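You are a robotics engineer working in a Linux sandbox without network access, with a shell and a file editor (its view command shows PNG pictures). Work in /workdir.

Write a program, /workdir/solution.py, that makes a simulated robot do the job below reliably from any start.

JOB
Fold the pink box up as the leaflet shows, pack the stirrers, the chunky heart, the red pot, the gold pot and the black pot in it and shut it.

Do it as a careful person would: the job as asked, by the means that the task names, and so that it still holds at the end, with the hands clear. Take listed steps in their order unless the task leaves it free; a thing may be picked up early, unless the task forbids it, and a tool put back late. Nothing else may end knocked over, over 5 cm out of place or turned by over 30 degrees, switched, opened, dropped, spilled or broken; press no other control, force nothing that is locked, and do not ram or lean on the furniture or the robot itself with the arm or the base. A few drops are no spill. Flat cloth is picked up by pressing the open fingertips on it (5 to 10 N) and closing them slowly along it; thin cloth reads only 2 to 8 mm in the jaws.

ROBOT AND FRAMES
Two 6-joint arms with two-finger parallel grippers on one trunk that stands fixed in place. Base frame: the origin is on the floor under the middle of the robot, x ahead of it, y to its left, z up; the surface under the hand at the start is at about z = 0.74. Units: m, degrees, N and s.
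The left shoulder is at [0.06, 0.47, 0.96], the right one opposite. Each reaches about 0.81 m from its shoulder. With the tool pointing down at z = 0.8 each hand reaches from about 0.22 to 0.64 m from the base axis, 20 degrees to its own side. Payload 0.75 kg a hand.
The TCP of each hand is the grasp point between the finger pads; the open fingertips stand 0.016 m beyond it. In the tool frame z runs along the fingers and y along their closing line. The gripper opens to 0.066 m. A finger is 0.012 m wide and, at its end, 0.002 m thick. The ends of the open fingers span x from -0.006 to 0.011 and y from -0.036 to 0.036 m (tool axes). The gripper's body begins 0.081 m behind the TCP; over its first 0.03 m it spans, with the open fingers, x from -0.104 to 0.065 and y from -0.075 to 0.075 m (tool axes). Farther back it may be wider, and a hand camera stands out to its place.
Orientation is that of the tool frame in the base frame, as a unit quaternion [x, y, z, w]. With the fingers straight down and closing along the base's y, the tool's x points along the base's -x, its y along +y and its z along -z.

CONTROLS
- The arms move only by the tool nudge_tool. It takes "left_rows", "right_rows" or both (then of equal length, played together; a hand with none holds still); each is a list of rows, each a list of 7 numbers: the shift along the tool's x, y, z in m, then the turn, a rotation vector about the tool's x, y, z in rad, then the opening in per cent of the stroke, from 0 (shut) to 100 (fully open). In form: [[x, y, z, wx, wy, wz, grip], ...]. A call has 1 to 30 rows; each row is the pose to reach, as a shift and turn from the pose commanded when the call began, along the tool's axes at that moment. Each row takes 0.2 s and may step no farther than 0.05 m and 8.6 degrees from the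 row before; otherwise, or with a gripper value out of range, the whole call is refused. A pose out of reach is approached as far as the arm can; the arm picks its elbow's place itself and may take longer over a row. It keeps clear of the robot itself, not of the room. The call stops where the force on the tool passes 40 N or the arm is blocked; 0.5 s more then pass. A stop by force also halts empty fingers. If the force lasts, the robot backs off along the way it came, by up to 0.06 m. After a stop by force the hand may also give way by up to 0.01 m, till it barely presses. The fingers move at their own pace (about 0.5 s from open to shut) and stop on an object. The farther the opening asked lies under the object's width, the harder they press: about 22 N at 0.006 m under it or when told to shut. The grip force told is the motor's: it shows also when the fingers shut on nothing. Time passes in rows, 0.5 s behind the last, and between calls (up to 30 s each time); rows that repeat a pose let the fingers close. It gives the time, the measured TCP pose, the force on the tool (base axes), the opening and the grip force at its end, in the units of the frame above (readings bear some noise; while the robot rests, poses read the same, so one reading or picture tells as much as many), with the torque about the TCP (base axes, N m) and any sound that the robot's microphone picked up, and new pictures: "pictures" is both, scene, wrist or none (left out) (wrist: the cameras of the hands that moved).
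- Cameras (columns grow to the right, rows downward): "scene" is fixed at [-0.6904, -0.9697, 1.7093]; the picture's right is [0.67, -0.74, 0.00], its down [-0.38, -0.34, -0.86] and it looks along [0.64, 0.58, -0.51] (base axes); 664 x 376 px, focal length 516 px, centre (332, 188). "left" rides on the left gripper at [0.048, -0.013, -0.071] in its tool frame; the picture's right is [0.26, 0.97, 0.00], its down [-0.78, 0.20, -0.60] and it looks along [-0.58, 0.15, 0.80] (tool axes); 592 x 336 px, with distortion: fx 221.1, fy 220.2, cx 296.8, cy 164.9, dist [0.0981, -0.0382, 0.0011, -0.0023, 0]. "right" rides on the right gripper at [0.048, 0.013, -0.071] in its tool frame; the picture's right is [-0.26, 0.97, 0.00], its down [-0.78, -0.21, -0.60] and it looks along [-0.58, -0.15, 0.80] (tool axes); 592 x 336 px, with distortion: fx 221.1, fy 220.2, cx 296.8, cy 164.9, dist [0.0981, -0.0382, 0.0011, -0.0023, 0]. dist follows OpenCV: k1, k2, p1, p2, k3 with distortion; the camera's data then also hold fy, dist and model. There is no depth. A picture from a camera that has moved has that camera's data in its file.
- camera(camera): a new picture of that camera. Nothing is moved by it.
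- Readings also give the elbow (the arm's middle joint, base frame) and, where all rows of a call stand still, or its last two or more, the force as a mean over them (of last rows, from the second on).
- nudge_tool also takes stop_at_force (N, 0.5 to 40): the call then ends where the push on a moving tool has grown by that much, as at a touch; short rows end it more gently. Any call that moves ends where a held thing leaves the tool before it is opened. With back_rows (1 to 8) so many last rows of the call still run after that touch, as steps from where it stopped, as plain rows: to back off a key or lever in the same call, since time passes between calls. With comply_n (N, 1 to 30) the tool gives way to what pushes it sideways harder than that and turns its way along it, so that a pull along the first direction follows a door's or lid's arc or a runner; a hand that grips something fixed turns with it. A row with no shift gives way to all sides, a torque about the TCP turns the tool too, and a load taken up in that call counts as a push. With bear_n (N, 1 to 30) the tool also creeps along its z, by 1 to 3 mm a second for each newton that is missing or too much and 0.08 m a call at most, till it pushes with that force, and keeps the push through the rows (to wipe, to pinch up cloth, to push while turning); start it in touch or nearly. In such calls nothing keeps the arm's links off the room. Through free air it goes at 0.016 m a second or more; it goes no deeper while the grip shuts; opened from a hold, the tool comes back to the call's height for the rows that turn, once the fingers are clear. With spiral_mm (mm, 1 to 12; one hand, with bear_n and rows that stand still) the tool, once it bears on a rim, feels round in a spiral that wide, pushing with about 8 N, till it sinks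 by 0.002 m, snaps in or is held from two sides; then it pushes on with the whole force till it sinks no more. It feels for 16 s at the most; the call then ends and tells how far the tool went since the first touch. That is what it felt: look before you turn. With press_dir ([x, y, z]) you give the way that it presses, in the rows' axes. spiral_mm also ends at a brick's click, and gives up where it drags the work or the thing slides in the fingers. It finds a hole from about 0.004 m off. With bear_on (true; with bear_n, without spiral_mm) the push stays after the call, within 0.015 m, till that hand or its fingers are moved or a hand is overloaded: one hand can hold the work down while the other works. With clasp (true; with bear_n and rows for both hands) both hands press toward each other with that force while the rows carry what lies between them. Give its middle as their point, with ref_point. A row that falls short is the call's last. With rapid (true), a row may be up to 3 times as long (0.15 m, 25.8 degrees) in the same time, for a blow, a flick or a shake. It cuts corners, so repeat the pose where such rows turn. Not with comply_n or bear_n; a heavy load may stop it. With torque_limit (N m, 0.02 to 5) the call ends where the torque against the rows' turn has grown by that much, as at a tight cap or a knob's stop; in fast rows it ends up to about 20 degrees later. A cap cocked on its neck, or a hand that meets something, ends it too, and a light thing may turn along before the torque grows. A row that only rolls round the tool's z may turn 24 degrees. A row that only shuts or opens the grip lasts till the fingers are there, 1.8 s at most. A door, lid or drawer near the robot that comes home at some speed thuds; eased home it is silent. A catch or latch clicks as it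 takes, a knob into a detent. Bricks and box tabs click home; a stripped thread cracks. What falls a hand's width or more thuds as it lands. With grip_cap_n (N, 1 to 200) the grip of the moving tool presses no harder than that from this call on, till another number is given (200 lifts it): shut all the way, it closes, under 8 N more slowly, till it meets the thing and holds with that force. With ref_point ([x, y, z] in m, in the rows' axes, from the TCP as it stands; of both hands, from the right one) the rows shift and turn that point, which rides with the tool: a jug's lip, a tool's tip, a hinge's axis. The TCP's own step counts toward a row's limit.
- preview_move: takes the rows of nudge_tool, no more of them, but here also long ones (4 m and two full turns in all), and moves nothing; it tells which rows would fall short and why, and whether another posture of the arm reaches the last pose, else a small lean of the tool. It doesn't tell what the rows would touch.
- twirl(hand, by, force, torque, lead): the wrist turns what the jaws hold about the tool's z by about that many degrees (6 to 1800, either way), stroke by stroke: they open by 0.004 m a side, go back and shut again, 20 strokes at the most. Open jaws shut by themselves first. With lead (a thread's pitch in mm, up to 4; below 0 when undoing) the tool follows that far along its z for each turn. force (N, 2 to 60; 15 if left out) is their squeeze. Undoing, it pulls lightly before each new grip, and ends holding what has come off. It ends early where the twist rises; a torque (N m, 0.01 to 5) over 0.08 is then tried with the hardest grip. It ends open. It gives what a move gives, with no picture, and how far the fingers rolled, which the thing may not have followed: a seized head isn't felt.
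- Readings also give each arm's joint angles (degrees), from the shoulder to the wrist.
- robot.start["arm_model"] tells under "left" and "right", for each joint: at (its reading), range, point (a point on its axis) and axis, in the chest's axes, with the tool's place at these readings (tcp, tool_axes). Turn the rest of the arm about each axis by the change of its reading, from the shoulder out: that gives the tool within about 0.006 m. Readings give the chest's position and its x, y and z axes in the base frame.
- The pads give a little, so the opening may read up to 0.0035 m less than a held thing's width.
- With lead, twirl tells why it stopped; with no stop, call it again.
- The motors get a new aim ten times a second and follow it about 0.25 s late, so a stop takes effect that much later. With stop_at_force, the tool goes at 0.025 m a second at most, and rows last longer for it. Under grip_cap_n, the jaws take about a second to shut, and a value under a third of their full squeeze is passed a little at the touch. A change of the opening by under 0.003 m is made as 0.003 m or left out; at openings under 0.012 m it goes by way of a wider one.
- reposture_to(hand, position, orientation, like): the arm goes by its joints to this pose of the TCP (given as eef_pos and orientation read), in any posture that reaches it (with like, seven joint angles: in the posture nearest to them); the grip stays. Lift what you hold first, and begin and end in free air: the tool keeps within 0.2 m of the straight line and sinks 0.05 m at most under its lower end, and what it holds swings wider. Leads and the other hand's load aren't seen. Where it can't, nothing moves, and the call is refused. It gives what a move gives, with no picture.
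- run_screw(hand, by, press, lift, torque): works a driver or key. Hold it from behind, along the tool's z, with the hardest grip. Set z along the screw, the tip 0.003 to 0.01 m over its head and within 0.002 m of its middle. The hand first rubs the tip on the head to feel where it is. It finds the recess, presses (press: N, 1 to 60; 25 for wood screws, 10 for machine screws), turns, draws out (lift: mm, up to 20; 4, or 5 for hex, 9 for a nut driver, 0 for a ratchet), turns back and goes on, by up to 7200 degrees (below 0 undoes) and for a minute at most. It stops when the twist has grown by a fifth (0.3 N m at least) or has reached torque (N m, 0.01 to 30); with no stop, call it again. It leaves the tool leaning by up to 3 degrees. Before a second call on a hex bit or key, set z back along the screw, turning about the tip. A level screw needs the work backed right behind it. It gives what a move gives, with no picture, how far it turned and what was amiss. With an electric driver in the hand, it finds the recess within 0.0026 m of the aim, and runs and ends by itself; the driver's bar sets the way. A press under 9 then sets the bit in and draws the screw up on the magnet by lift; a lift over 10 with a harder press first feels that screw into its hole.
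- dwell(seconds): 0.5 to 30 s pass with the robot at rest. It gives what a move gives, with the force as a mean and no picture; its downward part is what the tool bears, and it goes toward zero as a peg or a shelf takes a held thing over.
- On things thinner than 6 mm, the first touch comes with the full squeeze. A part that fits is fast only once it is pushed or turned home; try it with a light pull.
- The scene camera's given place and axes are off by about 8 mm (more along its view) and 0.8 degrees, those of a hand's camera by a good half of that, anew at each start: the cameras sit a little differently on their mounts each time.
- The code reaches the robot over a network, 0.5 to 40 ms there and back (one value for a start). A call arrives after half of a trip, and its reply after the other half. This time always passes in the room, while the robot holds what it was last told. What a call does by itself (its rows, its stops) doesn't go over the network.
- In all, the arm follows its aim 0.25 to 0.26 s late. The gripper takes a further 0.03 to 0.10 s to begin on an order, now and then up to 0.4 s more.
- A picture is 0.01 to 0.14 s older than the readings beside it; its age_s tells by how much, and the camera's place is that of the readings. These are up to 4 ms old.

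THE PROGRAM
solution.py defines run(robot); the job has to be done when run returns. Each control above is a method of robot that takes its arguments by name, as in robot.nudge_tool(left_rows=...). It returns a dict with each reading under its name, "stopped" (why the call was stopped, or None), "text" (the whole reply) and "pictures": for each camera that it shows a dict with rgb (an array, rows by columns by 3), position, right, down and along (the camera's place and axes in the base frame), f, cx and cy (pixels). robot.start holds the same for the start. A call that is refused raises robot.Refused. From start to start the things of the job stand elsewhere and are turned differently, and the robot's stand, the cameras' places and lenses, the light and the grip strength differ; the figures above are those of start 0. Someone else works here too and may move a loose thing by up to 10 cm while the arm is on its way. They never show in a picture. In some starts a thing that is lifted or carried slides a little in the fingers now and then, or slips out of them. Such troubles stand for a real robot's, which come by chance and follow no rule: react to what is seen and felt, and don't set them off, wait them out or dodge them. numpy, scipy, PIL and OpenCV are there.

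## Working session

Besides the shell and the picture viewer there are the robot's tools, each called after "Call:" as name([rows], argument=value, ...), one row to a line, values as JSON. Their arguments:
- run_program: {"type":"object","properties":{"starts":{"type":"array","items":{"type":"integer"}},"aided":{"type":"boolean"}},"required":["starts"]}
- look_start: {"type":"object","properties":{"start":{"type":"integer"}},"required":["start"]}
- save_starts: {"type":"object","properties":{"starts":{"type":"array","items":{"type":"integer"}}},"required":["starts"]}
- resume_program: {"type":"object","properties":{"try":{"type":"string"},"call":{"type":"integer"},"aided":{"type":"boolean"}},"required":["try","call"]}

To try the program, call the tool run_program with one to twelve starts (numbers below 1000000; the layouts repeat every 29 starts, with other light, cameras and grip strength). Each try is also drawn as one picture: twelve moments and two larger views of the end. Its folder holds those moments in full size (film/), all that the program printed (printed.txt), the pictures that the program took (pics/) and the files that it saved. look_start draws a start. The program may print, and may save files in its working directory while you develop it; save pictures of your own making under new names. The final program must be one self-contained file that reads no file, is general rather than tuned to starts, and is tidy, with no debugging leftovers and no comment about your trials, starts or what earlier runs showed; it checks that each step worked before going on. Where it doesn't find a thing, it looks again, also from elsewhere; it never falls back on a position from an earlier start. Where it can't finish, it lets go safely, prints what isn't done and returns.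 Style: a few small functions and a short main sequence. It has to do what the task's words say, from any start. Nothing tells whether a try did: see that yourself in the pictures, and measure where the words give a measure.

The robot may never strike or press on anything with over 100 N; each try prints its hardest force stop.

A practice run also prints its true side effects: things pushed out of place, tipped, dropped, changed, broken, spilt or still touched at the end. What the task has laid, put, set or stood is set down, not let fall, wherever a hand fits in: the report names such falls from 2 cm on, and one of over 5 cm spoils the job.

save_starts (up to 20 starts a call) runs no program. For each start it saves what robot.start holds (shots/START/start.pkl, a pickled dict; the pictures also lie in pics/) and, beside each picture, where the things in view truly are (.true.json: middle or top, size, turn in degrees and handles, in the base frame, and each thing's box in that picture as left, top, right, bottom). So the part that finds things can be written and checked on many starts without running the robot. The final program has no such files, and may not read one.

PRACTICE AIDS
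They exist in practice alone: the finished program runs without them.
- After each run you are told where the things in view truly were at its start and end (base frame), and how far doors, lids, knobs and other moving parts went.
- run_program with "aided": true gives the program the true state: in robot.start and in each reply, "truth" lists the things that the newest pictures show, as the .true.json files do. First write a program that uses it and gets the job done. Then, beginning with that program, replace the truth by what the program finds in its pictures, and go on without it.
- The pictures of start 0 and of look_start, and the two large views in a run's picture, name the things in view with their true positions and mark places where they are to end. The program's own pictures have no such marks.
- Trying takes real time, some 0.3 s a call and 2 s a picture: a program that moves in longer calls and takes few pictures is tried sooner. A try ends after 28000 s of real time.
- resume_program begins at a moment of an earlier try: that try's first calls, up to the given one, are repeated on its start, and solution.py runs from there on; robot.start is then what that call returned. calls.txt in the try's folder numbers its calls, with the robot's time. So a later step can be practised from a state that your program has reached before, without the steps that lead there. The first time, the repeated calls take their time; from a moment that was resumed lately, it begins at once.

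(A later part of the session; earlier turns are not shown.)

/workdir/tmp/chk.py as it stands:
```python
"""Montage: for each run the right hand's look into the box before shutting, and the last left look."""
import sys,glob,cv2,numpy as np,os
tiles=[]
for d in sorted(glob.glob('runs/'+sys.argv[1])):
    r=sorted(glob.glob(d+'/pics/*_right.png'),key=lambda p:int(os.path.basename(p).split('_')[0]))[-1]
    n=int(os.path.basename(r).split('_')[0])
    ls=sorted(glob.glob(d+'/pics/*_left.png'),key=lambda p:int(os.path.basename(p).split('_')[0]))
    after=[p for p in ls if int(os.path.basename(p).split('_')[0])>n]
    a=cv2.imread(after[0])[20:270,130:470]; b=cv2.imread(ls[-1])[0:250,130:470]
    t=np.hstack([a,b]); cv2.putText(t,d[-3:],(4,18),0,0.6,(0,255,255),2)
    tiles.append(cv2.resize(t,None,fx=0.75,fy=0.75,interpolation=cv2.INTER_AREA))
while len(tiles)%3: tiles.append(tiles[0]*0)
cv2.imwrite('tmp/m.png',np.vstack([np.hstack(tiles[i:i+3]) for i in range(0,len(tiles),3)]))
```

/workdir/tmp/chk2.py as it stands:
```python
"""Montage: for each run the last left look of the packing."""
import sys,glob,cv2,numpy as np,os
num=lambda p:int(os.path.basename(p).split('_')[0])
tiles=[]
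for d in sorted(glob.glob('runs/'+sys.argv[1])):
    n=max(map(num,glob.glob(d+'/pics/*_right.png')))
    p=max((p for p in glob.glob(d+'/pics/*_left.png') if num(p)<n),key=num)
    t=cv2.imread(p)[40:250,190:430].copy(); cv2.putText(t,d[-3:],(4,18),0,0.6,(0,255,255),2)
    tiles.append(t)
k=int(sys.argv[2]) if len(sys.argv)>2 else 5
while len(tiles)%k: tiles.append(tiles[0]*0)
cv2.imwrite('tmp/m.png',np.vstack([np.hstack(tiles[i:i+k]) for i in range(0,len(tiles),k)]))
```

Call:
run_program(starts=[899021,928022,957023,986024,4521,13222,21923,30624,39325,48026,56727,65428])

```text
start 899021: the program ran to its end; ended at 1487 s after 759 calls; force stops 1, the hardest at 40 N; side effects: none; picture: runs/141_start899021/film.png
truly, at the start (base frame, m): pink box middle [0.367, -0.062, 0.741], turned -170.0 degrees; stirrers middle [0.574, 0.273, 0.748], turned -46.0 degrees; pink box inside top [0.367, -0.063, 0.743], turned -170.0 degrees; chunky heart middle [0.314, 0.34, 0.749], turned -118.0 degrees; red pot middle [0.424, 0.228, 0.755], turned -118.0 degrees; gold pot middle [0.506, 0.387, 0.755], turned -175.0 degrees; black pot middle [0.434, 0.357, 0.755], turned 2.0 degrees; pink box right front ear middle [0.227, 0.029, 0.741], turned to -0.0 degrees (shut 90.0, open 0.0); pink box front wall middle [0.348, 0.049, 0.741], turned to -0.0 degrees (shut 90.0, open 0.0); pink box wall top middle [0.343, 0.077, 0.741], turned to -0.0 degrees (shut 90.0, open 0.0); pink box inner wall middle [0.338, 0.105, 0.741], turned to -0.0 degrees (shut 90.0, open 0.0); pink box right side middle [0.246, -0.082, 0.741], turned to 0.0 degrees (shut 90.0, open 0.0); pink box left front ear middle [0.468, 0.07, 0.741], turned to -0.0 degrees (shut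 90.0, open 0.0); pink box left side middle [0.487, -0.041, 0.741], turned to 0.0 degrees (shut 90.0, open 0.0); pink box right back ear middle [0.265, -0.192, 0.741], turned to 0.0 degrees (shut 90.0, open 0.0); pink box back wall middle [0.385, -0.172, 0.741], turned to -0.0 degrees (shut 90.0, open 0.0)
truly, at the end (base frame, m): pink box back wall middle [0.368, -0.157, 0.767], turned to 87.7 degrees (shut 90.0, open 0.0); pink box lid middle [0.368, -0.076, 0.789], turned to 94.6 degrees (shut 90.0, open 0.0); pink box wall top middle [0.368, 0.014, 0.793], turned to 89.7 degrees (shut 90.0, open 0.0); pink box right lid wing middle [0.276, -0.074, 0.769], turned to 88.7 degrees (shut 90.0, open 0.0); pink box right side middle [0.272, -0.07, 0.767], turned to 89.7 degrees (shut 90.0, open 0.0); pink box front wall middle [0.368, 0.017, 0.767], turned to 89.4 degrees (shut 90.0, open 0.0); pink box inner wall middle [0.368, 0.01, 0.767], turned to 89.6 degrees (shut 90.0, open 0.0); pink box left side middle [0.465, -0.069, 0.767], turned to 89.7 degrees (shut 90.0, open 0.0)
truly, parts that move: pink box right front ear turns from 90 (shut) to 0 (open) degrees: -0 at the start, -0.5 to 147.6 on the way, 89.6 at the end; pink box front wall turns from 90 (shut) to 0 (open) degrees: -0 at the start, -1.1 to 91.4 on the way, 89.4 at the end; pink box wall top turns from 90 (shut) to 0 (open) degrees: -0 at the start, -0.4 to 93.1 on the way, 89.7 at the end; pink box inner wall turns from 90 (shut) to 0 (open) degrees: -0 at the start, -1 to 109.5 on the way, 89.6 at the end; pink box right side turns from 90 (shut) to 0 (open) degrees: 0 at the start, 0 to 133.3 on the way, 89.7 at the end; pink box left front ear turns from 90 (shut) to 0 (open) degrees: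 -0 at the start, -19.6 to 146.7 on the way, 89.6 at the end; pink box left side turns from 90 (shut) to 0 (open) degrees: 0 at the start, 0 to 143.2 on the way, 89.7 at the end; pink box right back ear turns from 90 (shut) to 0 (open) degrees: 0 at the start, -0.3 to 148.2 on the way, 89.5 at the end

start 928022: the program ran to its end; ended at 1646 s after 834 calls; force stops 0; side effects: none; picture: runs/141_start928022/film.png
truly, at the start (base frame, m): pink box middle [0.432, -0.062, 0.741], turned -177.0 degrees; stirrers middle [0.599, 0.216, 0.748], turned 51.0 degrees; pink box inside top [0.432, -0.064, 0.743], turned -177.0 degrees; chunky heart middle [0.286, 0.36, 0.749], turned -172.0 degrees; red pot middle [0.298, 0.287, 0.755], turned 29.0 degrees; gold pot middle [0.418, 0.201, 0.755], turned 38.0 degrees; black pot middle [0.494, 0.382, 0.755], turned -77.0 degrees; pink box right side middle [0.31, -0.069, 0.741], turned to 0.0 degrees (shut 90.0, open 0.0); pink box right front ear middle [0.304, 0.044, 0.741], turned to -0.0 degrees (shut 90.0, open 0.0); pink box front wall middle [0.425, 0.05, 0.741], turned to -0.0 degrees (shut 90.0, open 0.0); pink box wall top middle [0.424, 0.079, 0.741], turned to -0.0 degrees (shut 90.0, open 0.0); pink box right back ear middle [0.316, -0.18, 0.741], turned to 0.0 degrees (shut 90.0, open 0.0); pink box inner wall middle [0.422, 0.107, 0.741], turned to -0.0 degrees (shut 90.0, open 0.0); pink box back wall middle [0.438, -0.174, 0.741], turned to -0.0 degrees (shut 90.0, open 0.0); pink box left side middle [0.554, -0.055, 0.741], turned to 0.0 degrees (shut 90.0, open 0.0); pink box left front ear middle [0.547, 0.057, 0.741], turned to -0.0 degrees (shut 90.0, open 0.0)
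truly, at the end (base frame, m): pink box middle [0.372, -0.065, 0.741], turned -180.0 degrees; pink box back wall middle [0.372, -0.153, 0.767], turned to 87.7 degrees (shut 90.0, open 0.0); pink box lid middle [0.372, -0.072, 0.789], turned to 94.6 degrees (shut 90.0, open 0.0); pink box wall top middle [0.371, 0.018, 0.793], turned to 89.2 degrees (shut 90.0, open 0.0); pink box right lid wing middle [0.281, -0.07, 0.769], turned to 95.4 degrees (shut 90.0, open 0.0); pink box right side middle [0.275, -0.065, 0.767], turned to 89.7 degrees (shut 90.0, open 0.0); pink box front wall middle [0.371, 0.022, 0.767], turned to 89.4 degrees (shut 90.0, open 0.0); pink box inner wall middle [0.371, 0.015, 0.768], turned to 90.0 degrees (shut 90.0, open 0.0); pink box left side middle [0.468, -0.065, 0.767], turned to 89.7 degrees (shut 90.0, open 0.0)
truly, parts that move: pink box right side turns from 90 (shut) to 0 (open) degrees: 0 at the start, 0 to 125 on the way, 89.7 at the end; pink box right front ear turns from 90 (shut) to 0 (open) degrees: -0 at the start, -0.5 to 148.1 on the way, 89.6 at the end; pink box front wall turns from 90 (shut) to 0 (open) degrees: -0 at the start, -2.8 to 90.7 on the way, 89.4 at the end; pink box wall top turns from 90 (shut) to 0 (open) degrees: -0 at the start, -0.5 to 93.4 on the way, 89.2 at the end; pink box right back ear turns from 90 (shut) to 0 (open) degrees: 0 at the start, 0 to 148.1 on the way, 89.5 at the end; pink box inner wall turns from 90 (shut) to 0 (open) degrees: -0 at the start, -1.1 to 109.9 on the way, 90 at the end; pink box back wall turns from 90 (shut) to 0 (open) degrees: -0 at the start, -0.8 to 90.5 on the way, 87.7 at the end; pink box left side turns from 90 (shut) to 0 (open) degrees: 0 at the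 start, 0 to 142.6 on the way, 89.7 at the end

start 957023: the program ran to its end; ended at 1531 s after 804 calls; force stops 1, the hardest at 40 N; side effects: none; picture: runs/141_start957023/film.png
truly, at the start (base frame, m): pink box middle [0.323, -0.031, 0.741], turned -162.0 degrees; stirrers middle [0.295, 0.382, 0.748], turned 143.0 degrees; pink box inside top [0.323, -0.033, 0.743], turned -162.0 degrees; chunky heart middle [0.417, 0.205, 0.749], turned 7.0 degrees; red pot middle [0.348, 0.23, 0.755], turned 169.0 degrees; gold pot middle [0.281, 0.216, 0.755], turned 59.0 degrees; pink box front wall middle [0.288, 0.076, 0.741], turned to -0.0 degrees (shut 90.0, open 0.0); pink box wall top middle [0.279, 0.103, 0.741], turned to -0.0 degrees (shut 90.0, open 0.0); pink box right side middle [0.207, -0.069, 0.741], turned to 0.0 degrees (shut 90.0, open 0.0); pink box inner wall middle [0.271, 0.13, 0.741], turned to -0.0 degrees (shut 90.0, open 0.0); pink box left side middle [0.439, 0.007, 0.741], turned to 0.0 degrees (shut 90.0, open 0.0); pink box left front ear middle [0.404, 0.114, 0.741], turned to -0.0 degrees (shut 90.0, open 0.0); pink box back wall middle [0.358, -0.138, 0.741], turned to -0.0 degrees (shut 90.0, open 0.0); pink box right back ear middle [0.241, -0.175, 0.741], turned to 0.0 degrees (shut 90.0, open 0.0); pink box left back ear middle [0.473, -0.1, 0.741], turned to 0.0 degrees (shut 90.0, open 0.0); pink box lid middle [0.391, -0.24, 0.741], turned to 0.0 degrees (shut 90.0, open 0.0)
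truly, at the end (base frame, m): pink box back wall middle [0.374, -0.158, 0.767], turned to 87.7 degrees (shut 90.0, open 0.0); pink box lid middle [0.375, -0.077, 0.789], turned to 94.6 degrees (shut 90.0, open 0.0); pink box wall top middle [0.375, 0.013, 0.793], turned to 89.2 degrees (shut 90.0, open 0.0); pink box right lid wing middle [0.283, -0.074, 0.769], turned to 92.3 degrees (shut 90.0, open 0.0); pink box right side middle [0.278, -0.07, 0.767], turned to 89.7 degrees (shut 90.0, open 0.0); pink box front wall middle [0.375, 0.017, 0.767], turned to 89.4 degrees (shut 90.0, open 0.0); pink box inner wall middle [0.375, 0.01, 0.768], turned to 90.0 degrees (shut 90.0, open 0.0); pink box left side middle [0.471, -0.071, 0.767], turned to 89.7 degrees (shut 90.0, open 0.0)
truly, parts that move: pink box front wall turns from 90 (shut) to 0 (open) degrees: -0 at the start, -1.9 to 90.7 on the way, 89.4 at the end; pink box wall top turns from 90 (shut) to 0 (open) degrees: -0 at the start, -0.3 to 92.9 on the way, 89.2 at the end; pink box right side turns from 90 (shut) to 0 (open) degrees: 0 at the start, 0 to 126.7 on the way, 89.7 at the end; pink box inner wall turns from 90 (shut) to 0 (open) degrees: -0 at the start, -0.9 to 109.9 on the way, 90 at the end; pink box left side turns from 90 (shut) to 0 (open) degrees: 0 at the start, 0 to 143.8 on the way, 89.7 at the end; pink box left front ear turns from 90 (shut) to 0 (open) degrees: -0 at the start, -22.2 to 145.7 on the way, 89.6 at the end; pink box back wall turns from 90 (shut) to 0 (open) degrees: -0 at the start, -0.5 to 90.5 on the way, 87.7 at the end; pink box right back ear turns from 90 (shut) to 0 (open) degrees: 0 at the start, 0 to 148.3 on the way, 89.5 at the end

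start 986024: the program ran to its end; ended at 1522 s after 791 calls; force stops 0; side effects: none; picture: runs/141_start986024/film.png
truly, at the start (base frame, m): pink box middle [0.445, -0.126, 0.741], turned 177.0 degrees; stirrers middle [0.348, 0.21, 0.748], turned 32.0 degrees; pink box inside top [0.445, -0.128, 0.743], turned 177.0 degrees; chunky heart middle [0.381, 0.343, 0.749], turned -120.0 degrees; red pot middle [0.495, 0.247, 0.755], turned -8.0 degrees; gold pot middle [0.567, 0.196, 0.755], turned 80.0 degrees; black pot middle [0.467, 0.134, 0.755], turned -113.0 degrees; pink box right side middle [0.323, -0.12, 0.741], turned to 0.0 degrees (shut 90.0, open 0.0); pink box right front ear middle [0.329, -0.008, 0.741], turned to -0.0 degrees (shut 90.0, open 0.0); pink box inner wall middle [0.453, 0.044, 0.741], turned to -0.0 degrees (shut 90.0, open 0.0); pink box right back ear middle [0.318, -0.232, 0.741], turned to 0.0 degrees (shut 90.0, open 0.0); pink box wall top middle [0.452, 0.015, 0.741], turned to -0.0 degrees (shut 90.0, open 0.0); pink box front wall middle [0.451, -0.014, 0.741], turned to -0.0 degrees (shut 90.0, open 0.0); pink box back wall middle [0.44, -0.238, 0.741], turned to -0.0 degrees (shut 90.0, open 0.0); pink box right lid wing middle [0.323, -0.343, 0.741], turned to 0.0 degrees (shut 90.0, open 0.0); pink box left front ear middle [0.573, -0.019, 0.741], turned to -0.0 degrees (shut 90.0, open 0.0)
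truly, at the end (base frame, m): pink box back wall middle [0.372, -0.157, 0.767], turned to 87.6 degrees (shut 90.0, open 0.0); pink box lid middle [0.372, -0.077, 0.789], turned to 94.7 degrees (shut 90.0, open 0.0); pink box wall top middle [0.373, 0.014, 0.793], turned to 90.3 degrees (shut 90.0, open 0.0); pink box right lid wing middle [0.28, -0.074, 0.769], turned to 88.0 degrees (shut 90.0, open 0.0); pink box right side middle [0.276, -0.069, 0.767], turned to 89.7 degrees (shut 90.0, open 0.0); pink box front wall middle [0.373, 0.017, 0.767], turned to 89.4 degrees (shut 90.0, open 0.0); pink box inner wall middle [0.373, 0.01, 0.767], turned to 88.9 degrees (shut 90.0, open 0.0); pink box left side middle [0.469, -0.07, 0.767], turned to 89.7 degrees (shut 90.0, open 0.0)
truly, parts that move: pink box right side turns from 90 (shut) to 0 (open) degrees: 0 at the start, 0 to 127 on the way, 89.7 at the end; pink box right front ear turns from 90 (shut) to 0 (open) degrees: -0 at the start, -0.3 to 147.5 on the way, 89.6 at the end; pink box inner wall turns from 90 (shut) to 0 (open) degrees: -0 at the start, -1 to 109.5 on the way, 88.9 at the end; pink box right back ear turns from 90 (shut) to 0 (open) degrees: 0 at the start, 0 to 148 on the way, 89.5 at the end; pink box wall top turns from 90 (shut) to 0 (open) degrees: -0 at the start, -0.3 to 93.6 on the way, 90.3 at the end; pink box front wall turns from 90 (shut) to 0 (open) degrees: -0 at the start, -1.8 to 92.6 on the way, 89.4 at the end; pink box back wall turns from 90 (shut) to 0 (open) degrees: -0 at the start, -1.5 to 90.5 on the way, 87.6 at the end; pink box right lid wing turns from 90 (shut) to 0 (open) degrees: 0 at the start, 0 to 149.2 on the way, 88 at the end

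start 4521: the program ran to its end; ended at 1471 s after 750 calls; force stops 0; side effects: none; picture: runs/141_start4521/film.png
truly, at the start (base frame, m): pink box middle [0.392, -0.073, 0.741], turned -164.0 degrees; stirrers middle [0.555, 0.224, 0.748], turned -125.0 degrees; pink box inside top [0.393, -0.075, 0.743], turned -164.0 degrees; chunky heart middle [0.59, 0.353, 0.749], turned 160.0 degrees; red pot middle [0.455, 0.278, 0.755], turned 61.0 degrees; gold pot middle [0.353, 0.39, 0.755], turned -25.0 degrees; black pot middle [0.3, 0.181, 0.755], turned 94.0 degrees; pink box right front ear middle [0.244, 0.001, 0.741], turned to -0.0 degrees (shut 90.0, open 0.0); pink box front wall middle [0.362, 0.035, 0.741], turned to -0.0 degrees (shut 90.0, open 0.0); pink box wall top middle [0.354, 0.062, 0.741], turned to -0.0 degrees (shut 90.0, open 0.0); pink box inner wall middle [0.346, 0.09, 0.741], turned to -0.0 degrees (shut 90.0, open 0.0); pink box right side middle [0.275, -0.107, 0.741], turned to 0.0 degrees (shut 90.0, open 0.0); pink box left front ear middle [0.479, 0.068, 0.741], turned to -0.0 degrees (shut 90.0, open 0.0); pink box right back ear middle [0.306, -0.214, 0.741], turned to 0.0 degrees (shut 90.0, open 0.0); pink box left side middle [0.51, -0.04, 0.741], turned to 0.0 degrees (shut 90.0, open 0.0); pink box back wall middle [0.423, -0.181, 0.741], turned to -0.0 degrees (shut 90.0, open 0.0)
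truly, at the end (base frame, m): pink box back wall middle [0.372, -0.15, 0.767], turned to 87.7 degrees (shut 90.0, open 0.0); pink box wall top middle [0.372, 0.021, 0.793], turned to 88.7 degrees (shut 90.0, open 0.0); pink box lid middle [0.372, -0.07, 0.789], turned to 94.6 degrees (shut 90.0, open 0.0); pink box right lid wing middle [0.28, -0.067, 0.769], turned to 90.6 degrees (shut 90.0, open 0.0); pink box front wall middle [0.372, 0.024, 0.767], turned to 89.4 degrees (shut 90.0, open 0.0); pink box right side middle [0.276, -0.063, 0.767], turned to 89.7 degrees (shut 90.0, open 0.0); pink box inner wall middle [0.372, 0.017, 0.768], turned to 90.5 degrees (shut 90.0, open 0.0); pink box left side middle [0.469, -0.062, 0.767], turned to 89.7 degrees (shut 90.0, open 0.0)
truly, parts that move: pink box right front ear turns from 90 (shut) to 0 (open) degrees: -0 at the start, -0.6 to 148.2 on the way, 89.6 at the end; pink box front wall turns from 90 (shut) to 0 (open) degrees: -0 at the start, -2.4 to 91.1 on the way, 89.4 at the end; pink box wall top turns from 90 (shut) to 0 (open) degrees: -0 at the start, -0.5 to 92.4 on the way, 88.7 at the end; pink box inner wall turns from 90 (shut) to 0 (open) degrees: -0 at the start, -0.4 to 110.2 on the way, 90.5 at the end; pink box right side turns from 90 (shut) to 0 (open) degrees: 0 at the start, 0 to 130 on the way, 89.7 at the end; pink box left front ear turns from 90 (shut) to 0 (open) degrees: -0 at the start, -17 to 146.5 on the way, 89.6 at the end; pink box right back ear turns from 90 (shut) to 0 (open) degrees: 0 at the start, 0 to 147.9 on the way, 89.5 at the end; pink box left side turns from 90 (shut) to 0 (open) degrees: 0 at the start, 0 to 142.2 on the way, 89.7 at the end

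start 13222: the program ran to its end; ended at 1494 s after 769 calls; force stops 0; side effects: none; picture: runs/141_start13222/film.png
truly, at the start (base frame, m): pink box middle [0.392, -0.148, 0.741], turned 147.0 degrees; stirrers middle [0.327, 0.296, 0.748], turned -102.0 degrees; pink box inside top [0.391, -0.149, 0.743], turned 147.0 degrees; chunky heart middle [0.308, 0.107, 0.749], turned 110.0 degrees; red pot middle [0.441, 0.251, 0.755], turned -84.0 degrees; gold pot middle [0.506, 0.173, 0.755], turned -167.0 degrees; black pot middle [0.389, 0.181, 0.755], turned 131.0 degrees; pink box front wall middle [0.454, -0.054, 0.741], turned to -0.0 degrees (shut 90.0, open 0.0); pink box right side middle [0.29, -0.081, 0.741], turned to 0.0 degrees (shut 90.0, open 0.0); pink box wall top middle [0.469, -0.029, 0.741], turned to -0.0 degrees (shut 90.0, open 0.0); pink box left side middle [0.494, -0.214, 0.741], turned to 0.0 degrees (shut 90.0, open 0.0); pink box back wall middle [0.331, -0.242, 0.741], turned to -0.0 degrees (shut 90.0, open 0.0); pink box right front ear middle [0.351, 0.013, 0.741], turned to -0.0 degrees (shut 90.0, open 0.0); pink box inner wall middle [0.485, -0.006, 0.741], turned to -0.0 degrees (shut 90.0, open 0.0); pink box left front ear middle [0.556, -0.12, 0.741], turned to -0.0 degrees (shut 90.0, open 0.0); pink box right back ear middle [0.229, -0.174, 0.741], turned to 0.0 degrees (shut 90.0, open 0.0)
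truly, at the end (base frame, m): pink box middle [0.376, -0.071, 0.741], turned -180.0 degrees; pink box back wall middle [0.376, -0.159, 0.767], turned to 87.7 degrees (shut 90.0, open 0.0); pink box lid middle [0.376, -0.078, 0.789], turned to 94.6 degrees (shut 90.0, open 0.0); pink box right lid wing middle [0.285, -0.076, 0.769], turned to 91.0 degrees (shut 90.0, open 0.0); pink box wall top middle [0.376, 0.012, 0.792], turned to 90.8 degrees (shut 90.0, open 0.0); pink box right side middle [0.28, -0.071, 0.767], turned to 89.7 degrees (shut 90.0, open 0.0); pink box front wall middle [0.376, 0.016, 0.767], turned to 89.5 degrees (shut 90.0, open 0.0); pink box inner wall middle [0.376, 0.009, 0.767], turned to 89.6 degrees (shut 90.0, open 0.0); pink box left side middle [0.473, -0.071, 0.767], turned to 89.7 degrees (shut 90.0, open 0.0)
truly, parts that move: pink box front wall turns from 90 (shut) to 0 (open) degrees: -0 at the start, -2.1 to 90.6 on the way, 89.5 at the end; pink box right side turns from 90 (shut) to 0 (open) degrees: 0 at the start, 0 to 128.1 on the way, 89.7 at the end; pink box wall top turns from 90 (shut) to 0 (open) degrees: -0 at the start, -0.3 to 92.9 on the way, 90.8 at the end; pink box left side turns from 90 (shut) to 0 (open) degrees: 0 at the start, 0 to 142.2 on the way, 89.7 at the end; pink box back wall turns from 90 (shut) to 0 (open) degrees: -0 at the start, -1 to 90.5 on the way, 87.7 at the end; pink box right front ear turns from 90 (shut) to 0 (open) degrees: -0 at the start, -0.1 to 147.5 on the way, 89.6 at the end; pink box inner wall turns from 90 (shut) to 0 (open) degrees: -0 at the start, -1.1 to 109.8 on the way, 89.6 at the end; pink box left front ear turns from 90 (shut) to 0 (open) degrees: -0 at the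 start, -16.7 to 145.7 on the way, 89.6 at the end

start 21923: the program ran to its end; ended at 1527 s after 783 calls; force stops 0; side effects: none; picture: runs/141_start21923/film.png
truly, at the start (base frame, m): pink box middle [0.439, -0.119, 0.741], turned -170.0 degrees; stirrers middle [0.624, 0.24, 0.748], turned -56.0 degrees; pink box inside top [0.439, -0.121, 0.743], turned -170.0 degrees; chunky heart middle [0.537, 0.172, 0.749], turned 75.0 degrees; red pot middle [0.303, 0.234, 0.755], turned -9.0 degrees; gold pot middle [0.391, 0.181, 0.755], turned -136.0 degrees; black pot middle [0.487, 0.267, 0.755], turned -178.0 degrees; pink box right front ear middle [0.3, -0.029, 0.741], turned to -0.0 degrees (shut 90.0, open 0.0); pink box right side middle [0.318, -0.14, 0.741], turned to 0.0 degrees (shut 90.0, open 0.0); pink box front wall middle [0.42, -0.008, 0.741], turned to -0.0 degrees (shut 90.0, open 0.0); pink box wall top middle [0.415, 0.02, 0.741], turned to -0.0 degrees (shut 90.0, open 0.0); pink box inner wall middle [0.41, 0.048, 0.741], turned to -0.0 degrees (shut 90.0, open 0.0); pink box right back ear middle [0.337, -0.25, 0.741], turned to 0.0 degrees (shut 90.0, open 0.0); pink box back wall middle [0.457, -0.23, 0.741], turned to -0.0 degrees (shut 90.0, open 0.0); pink box left front ear middle [0.54, 0.012, 0.741], turned to -0.0 degrees (shut 90.0, open 0.0); pink box left side middle [0.559, -0.099, 0.741], turned to 0.0 degrees (shut 90.0, open 0.0)
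truly, at the end (base frame, m): pink box back wall middle [0.379, -0.157, 0.767], turned to 87.7 degrees (shut 90.0, open 0.0); pink box lid middle [0.379, -0.077, 0.789], turned to 94.6 degrees (shut 90.0, open 0.0); pink box wall top middle [0.38, 0.014, 0.793], turned to 89.4 degrees (shut 90.0, open 0.0); pink box right lid wing middle [0.288, -0.073, 0.769], turned to 92.8 degrees (shut 90.0, open 0.0); pink box right side middle [0.283, -0.069, 0.767], turned to 89.7 degrees (shut 90.0, open 0.0); pink box front wall middle [0.38, 0.017, 0.767], turned to 89.4 degrees (shut 90.0, open 0.0); pink box inner wall middle [0.38, 0.01, 0.767], turned to 89.8 degrees (shut 90.0, open 0.0); pink box left side middle [0.476, -0.071, 0.767], turned to 89.7 degrees (shut 90.0, open 0.0)
truly, parts that move: pink box right front ear turns from 90 (shut) to 0 (open) degrees: -0 at the start, -1.3 to 148 on the way, 89.6 at the end; pink box right side turns from 90 (shut) to 0 (open) degrees: 0 at the start, 0 to 133.1 on the way, 89.7 at the end; pink box front wall turns from 90 (shut) to 0 (open) degrees: -0 at the start, -1.6 to 90.7 on the way, 89.4 at the end; pink box wall top turns from 90 (shut) to 0 (open) degrees: -0 at the start, -0.4 to 93.2 on the way, 89.4 at the end; pink box inner wall turns from 90 (shut) to 0 (open) degrees: -0 at the start, -1.2 to 110.1 on the way, 89.8 at the end; pink box right back ear turns from 90 (shut) to 0 (open) degrees: 0 at the start, -1.3 to 148.2 on the way, 89.5 at the end; pink box back wall turns from 90 (shut) to 0 (open) degrees: -0 at the start, -1.4 to 90.5 on the way, 87.7 at the end; pink box left front ear turns from 90 (shut) to 0 (open) degrees: -0 at the start, -17.2 to 146.4 on the way, 89.6 at the end

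start 30624: the program ran to its end; ended at 1470 s after 757 calls; force stops 0; side effects: none; picture: runs/141_start30624/film.png
truly, at the start (base frame, m): pink box middle [0.397, -0.073, 0.741], turned 157.0 degrees; stirrers middle [0.317, 0.344, 0.748], turned 62.0 degrees; pink box inside top [0.396, -0.075, 0.743], turned 157.0 degrees; chunky heart middle [0.49, 0.286, 0.749], turned -163.0 degrees; red pot middle [0.423, 0.166, 0.755], turned -16.0 degrees; gold pot middle [0.32, 0.154, 0.755], turned 100.0 degrees; black pot middle [0.397, 0.247, 0.755], turned -106.0 degrees; pink box right side middle [0.285, -0.025, 0.741], turned to 0.0 degrees (shut 90.0, open 0.0); pink box back wall middle [0.352, -0.176, 0.741], turned to -0.0 degrees (shut 90.0, open 0.0); pink box front wall middle [0.442, 0.03, 0.741], turned to -0.0 degrees (shut 90.0, open 0.0); pink box right back ear middle [0.241, -0.127, 0.741], turned to 0.0 degrees (shut 90.0, open 0.0); pink box right front ear middle [0.33, 0.079, 0.741], turned to -0.0 degrees (shut 90.0, open 0.0); pink box wall top middle [0.453, 0.056, 0.741], turned to -0.0 degrees (shut 90.0, open 0.0); pink box left side middle [0.509, -0.122, 0.741], turned to 0.0 degrees (shut 90.0, open 0.0); pink box inner wall middle [0.464, 0.082, 0.741], turned to -0.0 degrees (shut 90.0, open 0.0); pink box left back ear middle [0.465, -0.224, 0.741], turned to 0.0 degrees (shut 90.0, open 0.0)
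truly, at the end (base frame, m): pink box back wall middle [0.374, -0.151, 0.767], turned to 87.7 degrees (shut 90.0, open 0.0); pink box lid middle [0.373, -0.071, 0.789], turned to 94.6 degrees (shut 90.0, open 0.0); pink box wall top middle [0.372, 0.02, 0.793], turned to 90.0 degrees (shut 90.0, open 0.0); pink box right lid wing middle [0.282, -0.069, 0.769], turned to 93.3 degrees (shut 90.0, open 0.0); pink box right side middle [0.276, -0.065, 0.767], turned to 89.7 degrees (shut 90.0, open 0.0); pink box front wall middle [0.372, 0.023, 0.767], turned to 89.4 degrees (shut 90.0, open 0.0); pink box inner wall middle [0.372, 0.016, 0.767], turned to 89.2 degrees (shut 90.0, open 0.0); pink box left side middle [0.47, -0.063, 0.767], turned to 89.7 degrees (shut 90.0, open 0.0); box leaflet middle [0.684, -0.138, 0.873], turned -94.0 degrees
truly, parts that move: pink box right side turns from 90 (shut) to 0 (open) degrees: 0 at the start, 0 to 127.4 on the way, 89.7 at the end; pink box back wall turns from 90 (shut) to 0 (open) degrees: -0 at the start, -0.6 to 90.5 on the way, 87.7 at the end; pink box front wall turns from 90 (shut) to 0 (open) degrees: -0 at the start, -2.6 to 90.6 on the way, 89.4 at the end; pink box right back ear turns from 90 (shut) to 0 (open) degrees: 0 at the start, 0 to 148.3 on the way, 89.5 at the end; pink box right front ear turns from 90 (shut) to 0 (open) degrees: -0 at the start, -0 to 147.7 on the way, 89.6 at the end; pink box wall top turns from 90 (shut) to 0 (open) degrees: -0 at the start, -0.4 to 93.8 on the way, 90 at the end; pink box left side turns from 90 (shut) to 0 (open) degrees: 0 at the start, 0 to 142.3 on the way, 89.7 at the end; pink box inner wall turns from 90 (shut) to 0 (open) degrees: -0 at the start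, -0.9 to 110.1 on the way, 89.2 at the end

start 39325: the program ran to its end; ended at 1527 s after 794 calls; force stops 0; side effects: none; picture: runs/141_start39325/film.png
truly, at the start (base frame, m): pink box middle [0.335, -0.096, 0.741], turned -162.0 degrees; stirrers middle [0.511, 0.105, 0.748], turned -38.0 degrees; pink box inside top [0.336, -0.098, 0.743], turned -162.0 degrees; chunky heart middle [0.313, 0.185, 0.749], turned 116.0 degrees; red pot middle [0.533, 0.253, 0.755], turned -40.0 degrees; gold pot middle [0.432, 0.301, 0.755], turned 124.0 degrees; black pot middle [0.435, 0.369, 0.755], turned -47.0 degrees; pink box front wall middle [0.301, 0.011, 0.741], turned to -0.0 degrees (shut 90.0, open 0.0); pink box left side middle [0.452, -0.058, 0.741], turned to 0.0 degrees (shut 90.0, open 0.0); pink box wall top middle [0.292, 0.038, 0.741], turned to -0.0 degrees (shut 90.0, open 0.0); pink box back wall middle [0.37, -0.203, 0.741], turned to -0.0 degrees (shut 90.0, open 0.0); pink box right side middle [0.219, -0.133, 0.741], turned to 0.0 degrees (shut 90.0, open 0.0); pink box left front ear middle [0.417, 0.049, 0.741], turned to -0.0 degrees (shut 90.0, open 0.0); pink box inner wall middle [0.283, 0.065, 0.741], turned to -0.0 degrees (shut 90.0, open 0.0); pink box left back ear middle [0.486, -0.165, 0.741], turned to 0.0 degrees (shut 90.0, open 0.0); pink box right back ear middle [0.254, -0.24, 0.741], turned to 0.0 degrees (shut 90.0, open 0.0)
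truly, at the end (base frame, m): pink box middle [0.374, -0.067, 0.741], turned -180.0 degrees; pink box back wall middle [0.375, -0.155, 0.767], turned to 87.7 degrees (shut 90.0, open 0.0); pink box lid middle [0.374, -0.074, 0.789], turned to 94.6 degrees (shut 90.0, open 0.0); pink box right lid wing middle [0.283, -0.072, 0.769], turned to 92.2 degrees (shut 90.0, open 0.0); pink box wall top middle [0.374, 0.017, 0.793], turned to 89.4 degrees (shut 90.0, open 0.0); pink box right side middle [0.278, -0.067, 0.767], turned to 89.7 degrees (shut 90.0, open 0.0); pink box front wall middle [0.374, 0.02, 0.767], turned to 89.4 degrees (shut 90.0, open 0.0); pink box inner wall middle [0.374, 0.013, 0.767], turned to 89.8 degrees (shut 90.0, open 0.0); pink box left side middle [0.471, -0.067, 0.767], turned to 89.7 degrees (shut 90.0, open 0.0)
truly, parts that move: pink box front wall turns from 90 (shut) to 0 (open) degrees: -0 at the start, -1.2 to 90.6 on the way, 89.4 at the end; pink box left side turns from 90 (shut) to 0 (open) degrees: 0 at the start, 0 to 139.8 on the way, 89.7 at the end; pink box wall top turns from 90 (shut) to 0 (open) degrees: -0 at the start, -0.4 to 93.7 on the way, 89.4 at the end; pink box back wall turns from 90 (shut) to 0 (open) degrees: -0 at the start, -0.1 to 90.5 on the way, 87.7 at the end; pink box right side turns from 90 (shut) to 0 (open) degrees: 0 at the start, 0 to 130.5 on the way, 89.7 at the end; pink box left front ear turns from 90 (shut) to 0 (open) degrees: -0 at the start, -10.8 to 146.4 on the way, 89.6 at the end; pink box inner wall turns from 90 (shut) to 0 (open) degrees: -0 at the start, -1 to 109.4 on the way, 89.8 at the end; pink box left back ear turns from 90 (shut) to 0 (open) degrees: 0 at the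 start, -10.8 to 145.6 on the way, 89.5 at the end

start 48026: the program ran to its end; ended at 1505 s after 780 calls; force stops 0; side effects: none; picture: runs/141_start48026/film.png
truly, at the start (base frame, m): pink box middle [0.379, -0.1, 0.741], turned 153.0 degrees; stirrers middle [0.325, 0.311, 0.748], turned -90.0 degrees; pink box inside top [0.379, -0.102, 0.743], turned 153.0 degrees; chunky heart middle [0.402, 0.305, 0.749], turned -86.0 degrees; red pot middle [0.394, 0.149, 0.755], turned -108.0 degrees; gold pot middle [0.52, 0.116, 0.755], turned 116.0 degrees; black pot middle [0.525, 0.27, 0.755], turned 175.0 degrees; pink box right side middle [0.27, -0.045, 0.741], turned to 0.0 degrees (shut 90.0, open 0.0); pink box front wall middle [0.43, 0.0, 0.741], turned to -0.0 degrees (shut 90.0, open 0.0); pink box back wall middle [0.329, -0.201, 0.741], turned to -0.0 degrees (shut 90.0, open 0.0); pink box right front ear middle [0.321, 0.055, 0.741], turned to -0.0 degrees (shut 90.0, open 0.0); pink box right back ear middle [0.22, -0.145, 0.741], turned to 0.0 degrees (shut 90.0, open 0.0); pink box wall top middle [0.443, 0.026, 0.741], turned to -0.0 degrees (shut 90.0, open 0.0); pink box left side middle [0.489, -0.155, 0.741], turned to 0.0 degrees (shut 90.0, open 0.0); pink box inner wall middle [0.455, 0.051, 0.741], turned to -0.0 degrees (shut 90.0, open 0.0); pink box left front ear middle [0.539, -0.054, 0.741], turned to -0.0 degrees (shut 90.0, open 0.0)
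truly, at the end (base frame, m): pink box back wall middle [0.382, -0.159, 0.767], turned to 87.7 degrees (shut 90.0, open 0.0); pink box lid middle [0.382, -0.078, 0.789], turned to 94.6 degrees (shut 90.0, open 0.0); pink box wall top middle [0.382, 0.012, 0.793], turned to 89.3 degrees (shut 90.0, open 0.0); pink box right lid wing middle [0.29, -0.076, 0.769], turned to 88.0 degrees (shut 90.0, open 0.0); pink box right side middle [0.286, -0.071, 0.767], turned to 89.6 degrees (shut 90.0, open 0.0); pink box front wall middle [0.382, 0.015, 0.767], turned to 89.4 degrees (shut 90.0, open 0.0); pink box inner wall middle [0.382, 0.008, 0.768], turned to 89.9 degrees (shut 90.0, open 0.0); pink box lid flap middle [0.382, 0.004, 0.765], turned to 85.1 degrees (shut 90.0, open 0.0); pink box left side middle [0.479, -0.072, 0.767], turned to 89.6 degrees (shut 90.0, open 0.0); box leaflet middle [0.677, -0.13, 0.873], turned -84.0 degrees
truly, parts that move: pink box right side turns from 90 (shut) to 0 (open) degrees: 0 at the start, 0 to 128.4 on the way, 89.6 at the end; pink box front wall turns from 90 (shut) to 0 (open) degrees: -0 at the start, -2 to 90.8 on the way, 89.4 at the end; pink box back wall turns from 90 (shut) to 0 (open) degrees: -0 at the start, -0.6 to 90.5 on the way, 87.7 at the end; pink box right front ear turns from 90 (shut) to 0 (open) degrees: -0 at the start, -0.2 to 148.1 on the way, 89.6 at the end; pink box right back ear turns from 90 (shut) to 0 (open) degrees: 0 at the start, 0 to 148.9 on the way, 89.5 at the end; pink box wall top turns from 90 (shut) to 0 (open) degrees: -0 at the start, -0.4 to 92.7 on the way, 89.3 at the end; pink box left side turns from 90 (shut) to 0 (open) degrees: 0 at the start, 0 to 142.1 on the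 way, 89.6 at the end; pink box inner wall turns from 90 (shut) to 0 (open) degrees: -0 at the start, -0.8 to 109.3 on the way, 89.9 at the end

start 56727: the program ran to its end; ended at 1514 s after 793 calls; force stops 0; side effects: none; picture: runs/141_start56727/film.png
truly, at the start (base frame, m): pink box middle [0.4, -0.047, 0.741], turned 162.0 degrees; stirrers middle [0.489, 0.291, 0.748], turned -86.0 degrees; pink box inside top [0.4, -0.049, 0.743], turned 162.0 degrees; red pot middle [0.431, 0.301, 0.755], turned -57.0 degrees; gold pot middle [0.351, 0.206, 0.755], turned 49.0 degrees; black pot middle [0.558, 0.278, 0.755], turned 60.0 degrees; pink box right side middle [0.284, -0.01, 0.741], turned to 0.0 degrees (shut 90.0, open 0.0); pink box back wall middle [0.366, -0.154, 0.741], turned to -0.0 degrees (shut 90.0, open 0.0); pink box front wall middle [0.434, 0.06, 0.741], turned to -0.0 degrees (shut 90.0, open 0.0); pink box right back ear middle [0.25, -0.117, 0.741], turned to 0.0 degrees (shut 90.0, open 0.0); pink box right front ear middle [0.318, 0.097, 0.741], turned to -0.0 degrees (shut 90.0, open 0.0); pink box wall top middle [0.443, 0.088, 0.741], turned to -0.0 degrees (shut 90.0, open 0.0); pink box left side middle [0.517, -0.084, 0.741], turned to 0.0 degrees (shut 90.0, open 0.0); pink box inner wall middle [0.451, 0.115, 0.741], turned to -0.0 degrees (shut 90.0, open 0.0); pink box left back ear middle [0.483, -0.19, 0.741], turned to 0.0 degrees (shut 90.0, open 0.0); pink box left front ear middle [0.551, 0.023, 0.741], turned to -0.0 degrees (shut 90.0, open 0.0)
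truly, at the end (base frame, m): pink box middle [0.37, -0.062, 0.741], turned -180.0 degrees; pink box back wall middle [0.37, -0.149, 0.767], turned to 87.7 degrees (shut 90.0, open 0.0); pink box lid middle [0.37, -0.069, 0.789], turned to 94.6 degrees (shut 90.0, open 0.0); pink box wall top middle [0.369, 0.022, 0.793], turned to 89.1 degrees (shut 90.0, open 0.0); pink box right lid wing middle [0.279, -0.067, 0.769], turned to 93.4 degrees (shut 90.0, open 0.0); pink box right side middle [0.273, -0.062, 0.767], turned to 89.7 degrees (shut 90.0, open 0.0); pink box front wall middle [0.369, 0.025, 0.767], turned to 89.4 degrees (shut 90.0, open 0.0); pink box inner wall middle [0.369, 0.018, 0.768], turned to 90.1 degrees (shut 90.0, open 0.0); pink box left side middle [0.466, -0.061, 0.767], turned to 89.7 degrees (shut 90.0, open 0.0)
truly, parts that move: pink box right side turns from 90 (shut) to 0 (open) degrees: 0 at the start, 0 to 132.9 on the way, 89.7 at the end; pink box back wall turns from 90 (shut) to 0 (open) degrees: -0 at the start, -0 to 90.5 on the way, 87.7 at the end; pink box front wall turns from 90 (shut) to 0 (open) degrees: -0 at the start, -1 to 90.8 on the way, 89.4 at the end; pink box right back ear turns from 90 (shut) to 0 (open) degrees: 0 at the start, 0 to 148.4 on the way, 89.5 at the end; pink box right front ear turns from 90 (shut) to 0 (open) degrees: -0 at the start, -0.4 to 148.1 on the way, 89.6 at the end; pink box wall top turns from 90 (shut) to 0 (open) degrees: -0 at the start, -0.4 to 92.6 on the way, 89.1 at the end; pink box left side turns from 90 (shut) to 0 (open) degrees: 0 at the start, 0 to 140.9 on the way, 89.7 at the end; pink box inner wall turns from 90 (shut) to 0 (open) degrees: -0 at the start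, -1.2 to 110 on the way, 90.1 at the end

start 65428: the program ran to its end; ended at 1417 s after 735 calls; force stops 0; side effects: none; picture: runs/141_start65428/film.png
truly, at the start (base frame, m): pink box middle [0.428, -0.074, 0.741], turned -180.0 degrees; stirrers middle [0.353, 0.224, 0.748], turned 93.0 degrees; pink box inside top [0.428, -0.076, 0.743], turned -180.0 degrees; chunky heart middle [0.371, 0.36, 0.749], turned 138.0 degrees; red pot middle [0.527, 0.258, 0.755], turned 6.0 degrees; gold pot middle [0.601, 0.267, 0.755], turned 123.0 degrees; black pot middle [0.541, 0.185, 0.755], turned -5.0 degrees; pink box right side middle [0.306, -0.075, 0.741], turned to 0.0 degrees (shut 90.0, open 0.0); pink box right front ear middle [0.306, 0.038, 0.741], turned to -0.0 degrees (shut 90.0, open 0.0); pink box right back ear middle [0.306, -0.186, 0.741], turned to 0.0 degrees (shut 90.0, open 0.0); pink box front wall middle [0.428, 0.038, 0.741], turned to -0.0 degrees (shut 90.0, open 0.0); pink box wall top middle [0.428, 0.067, 0.741], turned to -0.0 degrees (shut 90.0, open 0.0); pink box inner wall middle [0.428, 0.095, 0.741], turned to -0.0 degrees (shut 90.0, open 0.0); pink box back wall middle [0.428, -0.187, 0.741], turned to -0.0 degrees (shut 90.0, open 0.0); pink box right lid wing middle [0.316, -0.297, 0.741], turned to 0.0 degrees (shut 90.0, open 0.0); pink box left side middle [0.55, -0.074, 0.741], turned to 0.0 degrees (shut 90.0, open 0.0)
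truly, at the end (base frame, m): pink box middle [0.368, -0.062, 0.741], turned -179.0 degrees; pink box back wall middle [0.37, -0.149, 0.767], turned to 87.7 degrees (shut 90.0, open 0.0); pink box lid middle [0.368, -0.069, 0.789], turned to 94.6 degrees (shut 90.0, open 0.0); pink box wall top middle [0.366, 0.022, 0.793], turned to 89.0 degrees (shut 90.0, open 0.0); pink box right lid wing middle [0.276, -0.068, 0.769], turned to 88.0 degrees (shut 90.0, open 0.0); pink box right side middle [0.272, -0.064, 0.767], turned to 89.7 degrees (shut 90.0, open 0.0); pink box front wall middle [0.366, 0.025, 0.767], turned to 89.4 degrees (shut 90.0, open 0.0); pink box inner wall middle [0.367, 0.018, 0.768], turned to 90.2 degrees (shut 90.0, open 0.0); pink box left side middle [0.465, -0.06, 0.767], turned to 89.7 degrees (shut 90.0, open 0.0)
truly, parts that move: pink box right side turns from 90 (shut) to 0 (open) degrees: 0 at the start, 0 to 134.7 on the way, 89.7 at the end; pink box right front ear turns from 90 (shut) to 0 (open) degrees: -0 at the start, -1 to 147.2 on the way, 89.6 at the end; pink box right back ear turns from 90 (shut) to 0 (open) degrees: 0 at the start, -1 to 148.1 on the way, 89.5 at the end; pink box front wall turns from 90 (shut) to 0 (open) degrees: -0 at the start, -1.6 to 91 on the way, 89.4 at the end; pink box wall top turns from 90 (shut) to 0 (open) degrees: -0 at the start, -0.4 to 92.6 on the way, 89 at the end; pink box inner wall turns from 90 (shut) to 0 (open) degrees: -0 at the start, -0.5 to 109.8 on the way, 90.2 at the end; pink box back wall turns from 90 (shut) to 0 (open) degrees: -0 at the start, -1.6 to 90.5 on the way, 87.7 at the end; pink box right lid wing turns from 90 (shut) to 0 (open) degrees: 0 at the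 start, 0 to 148.3 on the way, 88 at the end
```

```bash
cd /workdir && cmp solution.py tmp/final_141.py && echo same && ls -d runs/141_* && wc -c runs/141_*/printed.txt && cat runs/141_*/printed.txt | head -50; wc -l solution.py
```

```text
same
runs/141_start13222
runs/141_start21923
runs/141_start30624
runs/141_start39325
runs/141_start4521
runs/141_start48026
runs/141_start56727
runs/141_start65428
runs/141_start899021
runs/141_start928022
runs/141_start957023
runs/141_start986024
0 runs/141_start13222/printed.txt
0 runs/141_start21923/printed.txt
0 runs/141_start30624/printed.txt
0 runs/141_start39325/printed.txt
0 runs/141_start4521/printed.txt
0 runs/141_start48026/printed.txt
0 runs/141_start56727/printed.txt
0 runs/141_start65428/printed.txt
0 runs/141_start899021/printed.txt
0 runs/141_start928022/printed.txt
0 runs/141_start957023/printed.txt
0 runs/141_start986024/printed.txt
0 total
1776 solution.py
```

```bash
cd /workdir && cat tmp/near.py | head -40; python3 tmp/near.py '141_*' 2>&1 | tail -30; python3 tmp/chk2.py '141_*' 4 && cp tmp/m.png tmp/m_contents141.png; python3 tmp/chk.py '141_*' && cp tmp/m.png tmp/m_lid141.png
```

```text
"""near.py GLOB: one line per logged run with the calls per step and whatever was unusual"""
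import glob,re,sys,pickle,numpy as np
for p in sorted(glob.glob(f'/workdir/runs/{sys.argv[1]}/log.txt')):
    L=open(p).read().split('\n'); snaps=[(l.split()[2],int(l.split()[3])) for l in L if l.startswith('== SNAP')]
    calls=np.diff([0]+[n for _,n in snaps]); step='cal'; ev=[]; shares=[]
    for l in L:
        if l.startswith('== SNAP'): step=l.split()[2]
        m=re.match(r'\[(\d+)\] #(\d+)([lr]) ([\d.]+)',l)
        if m:
            shares.append(float(m.group(4)))
            if float(m.group(4))<0.66: ev.append(f'low#{m.group(2)}:{m.group(4)}')
        if l.startswith(('OFF','RETRY','Traceback')) and step!='cal': ev.append(l.split()[0]+'@'+step+(l.split()[1] if l[0]=='O' else ''))
        if l.startswith('STOP') and 'left the tool' not in l: ev.append('F'+l.split()[1]+'@'+step)
        if l.startswith('SHORT') and step!='cal': ev.append('SHORT'+l.split()[1]+'@'+step)
    bad=sum(1 for l in L if l.startswith('sight') and float(l.split()[3])<=0.6)
    print(p.split('/')[-2][4:],snaps[-1][0] if snaps else None,calls,f'blind{bad}',' '.join(ev[:14]))
```

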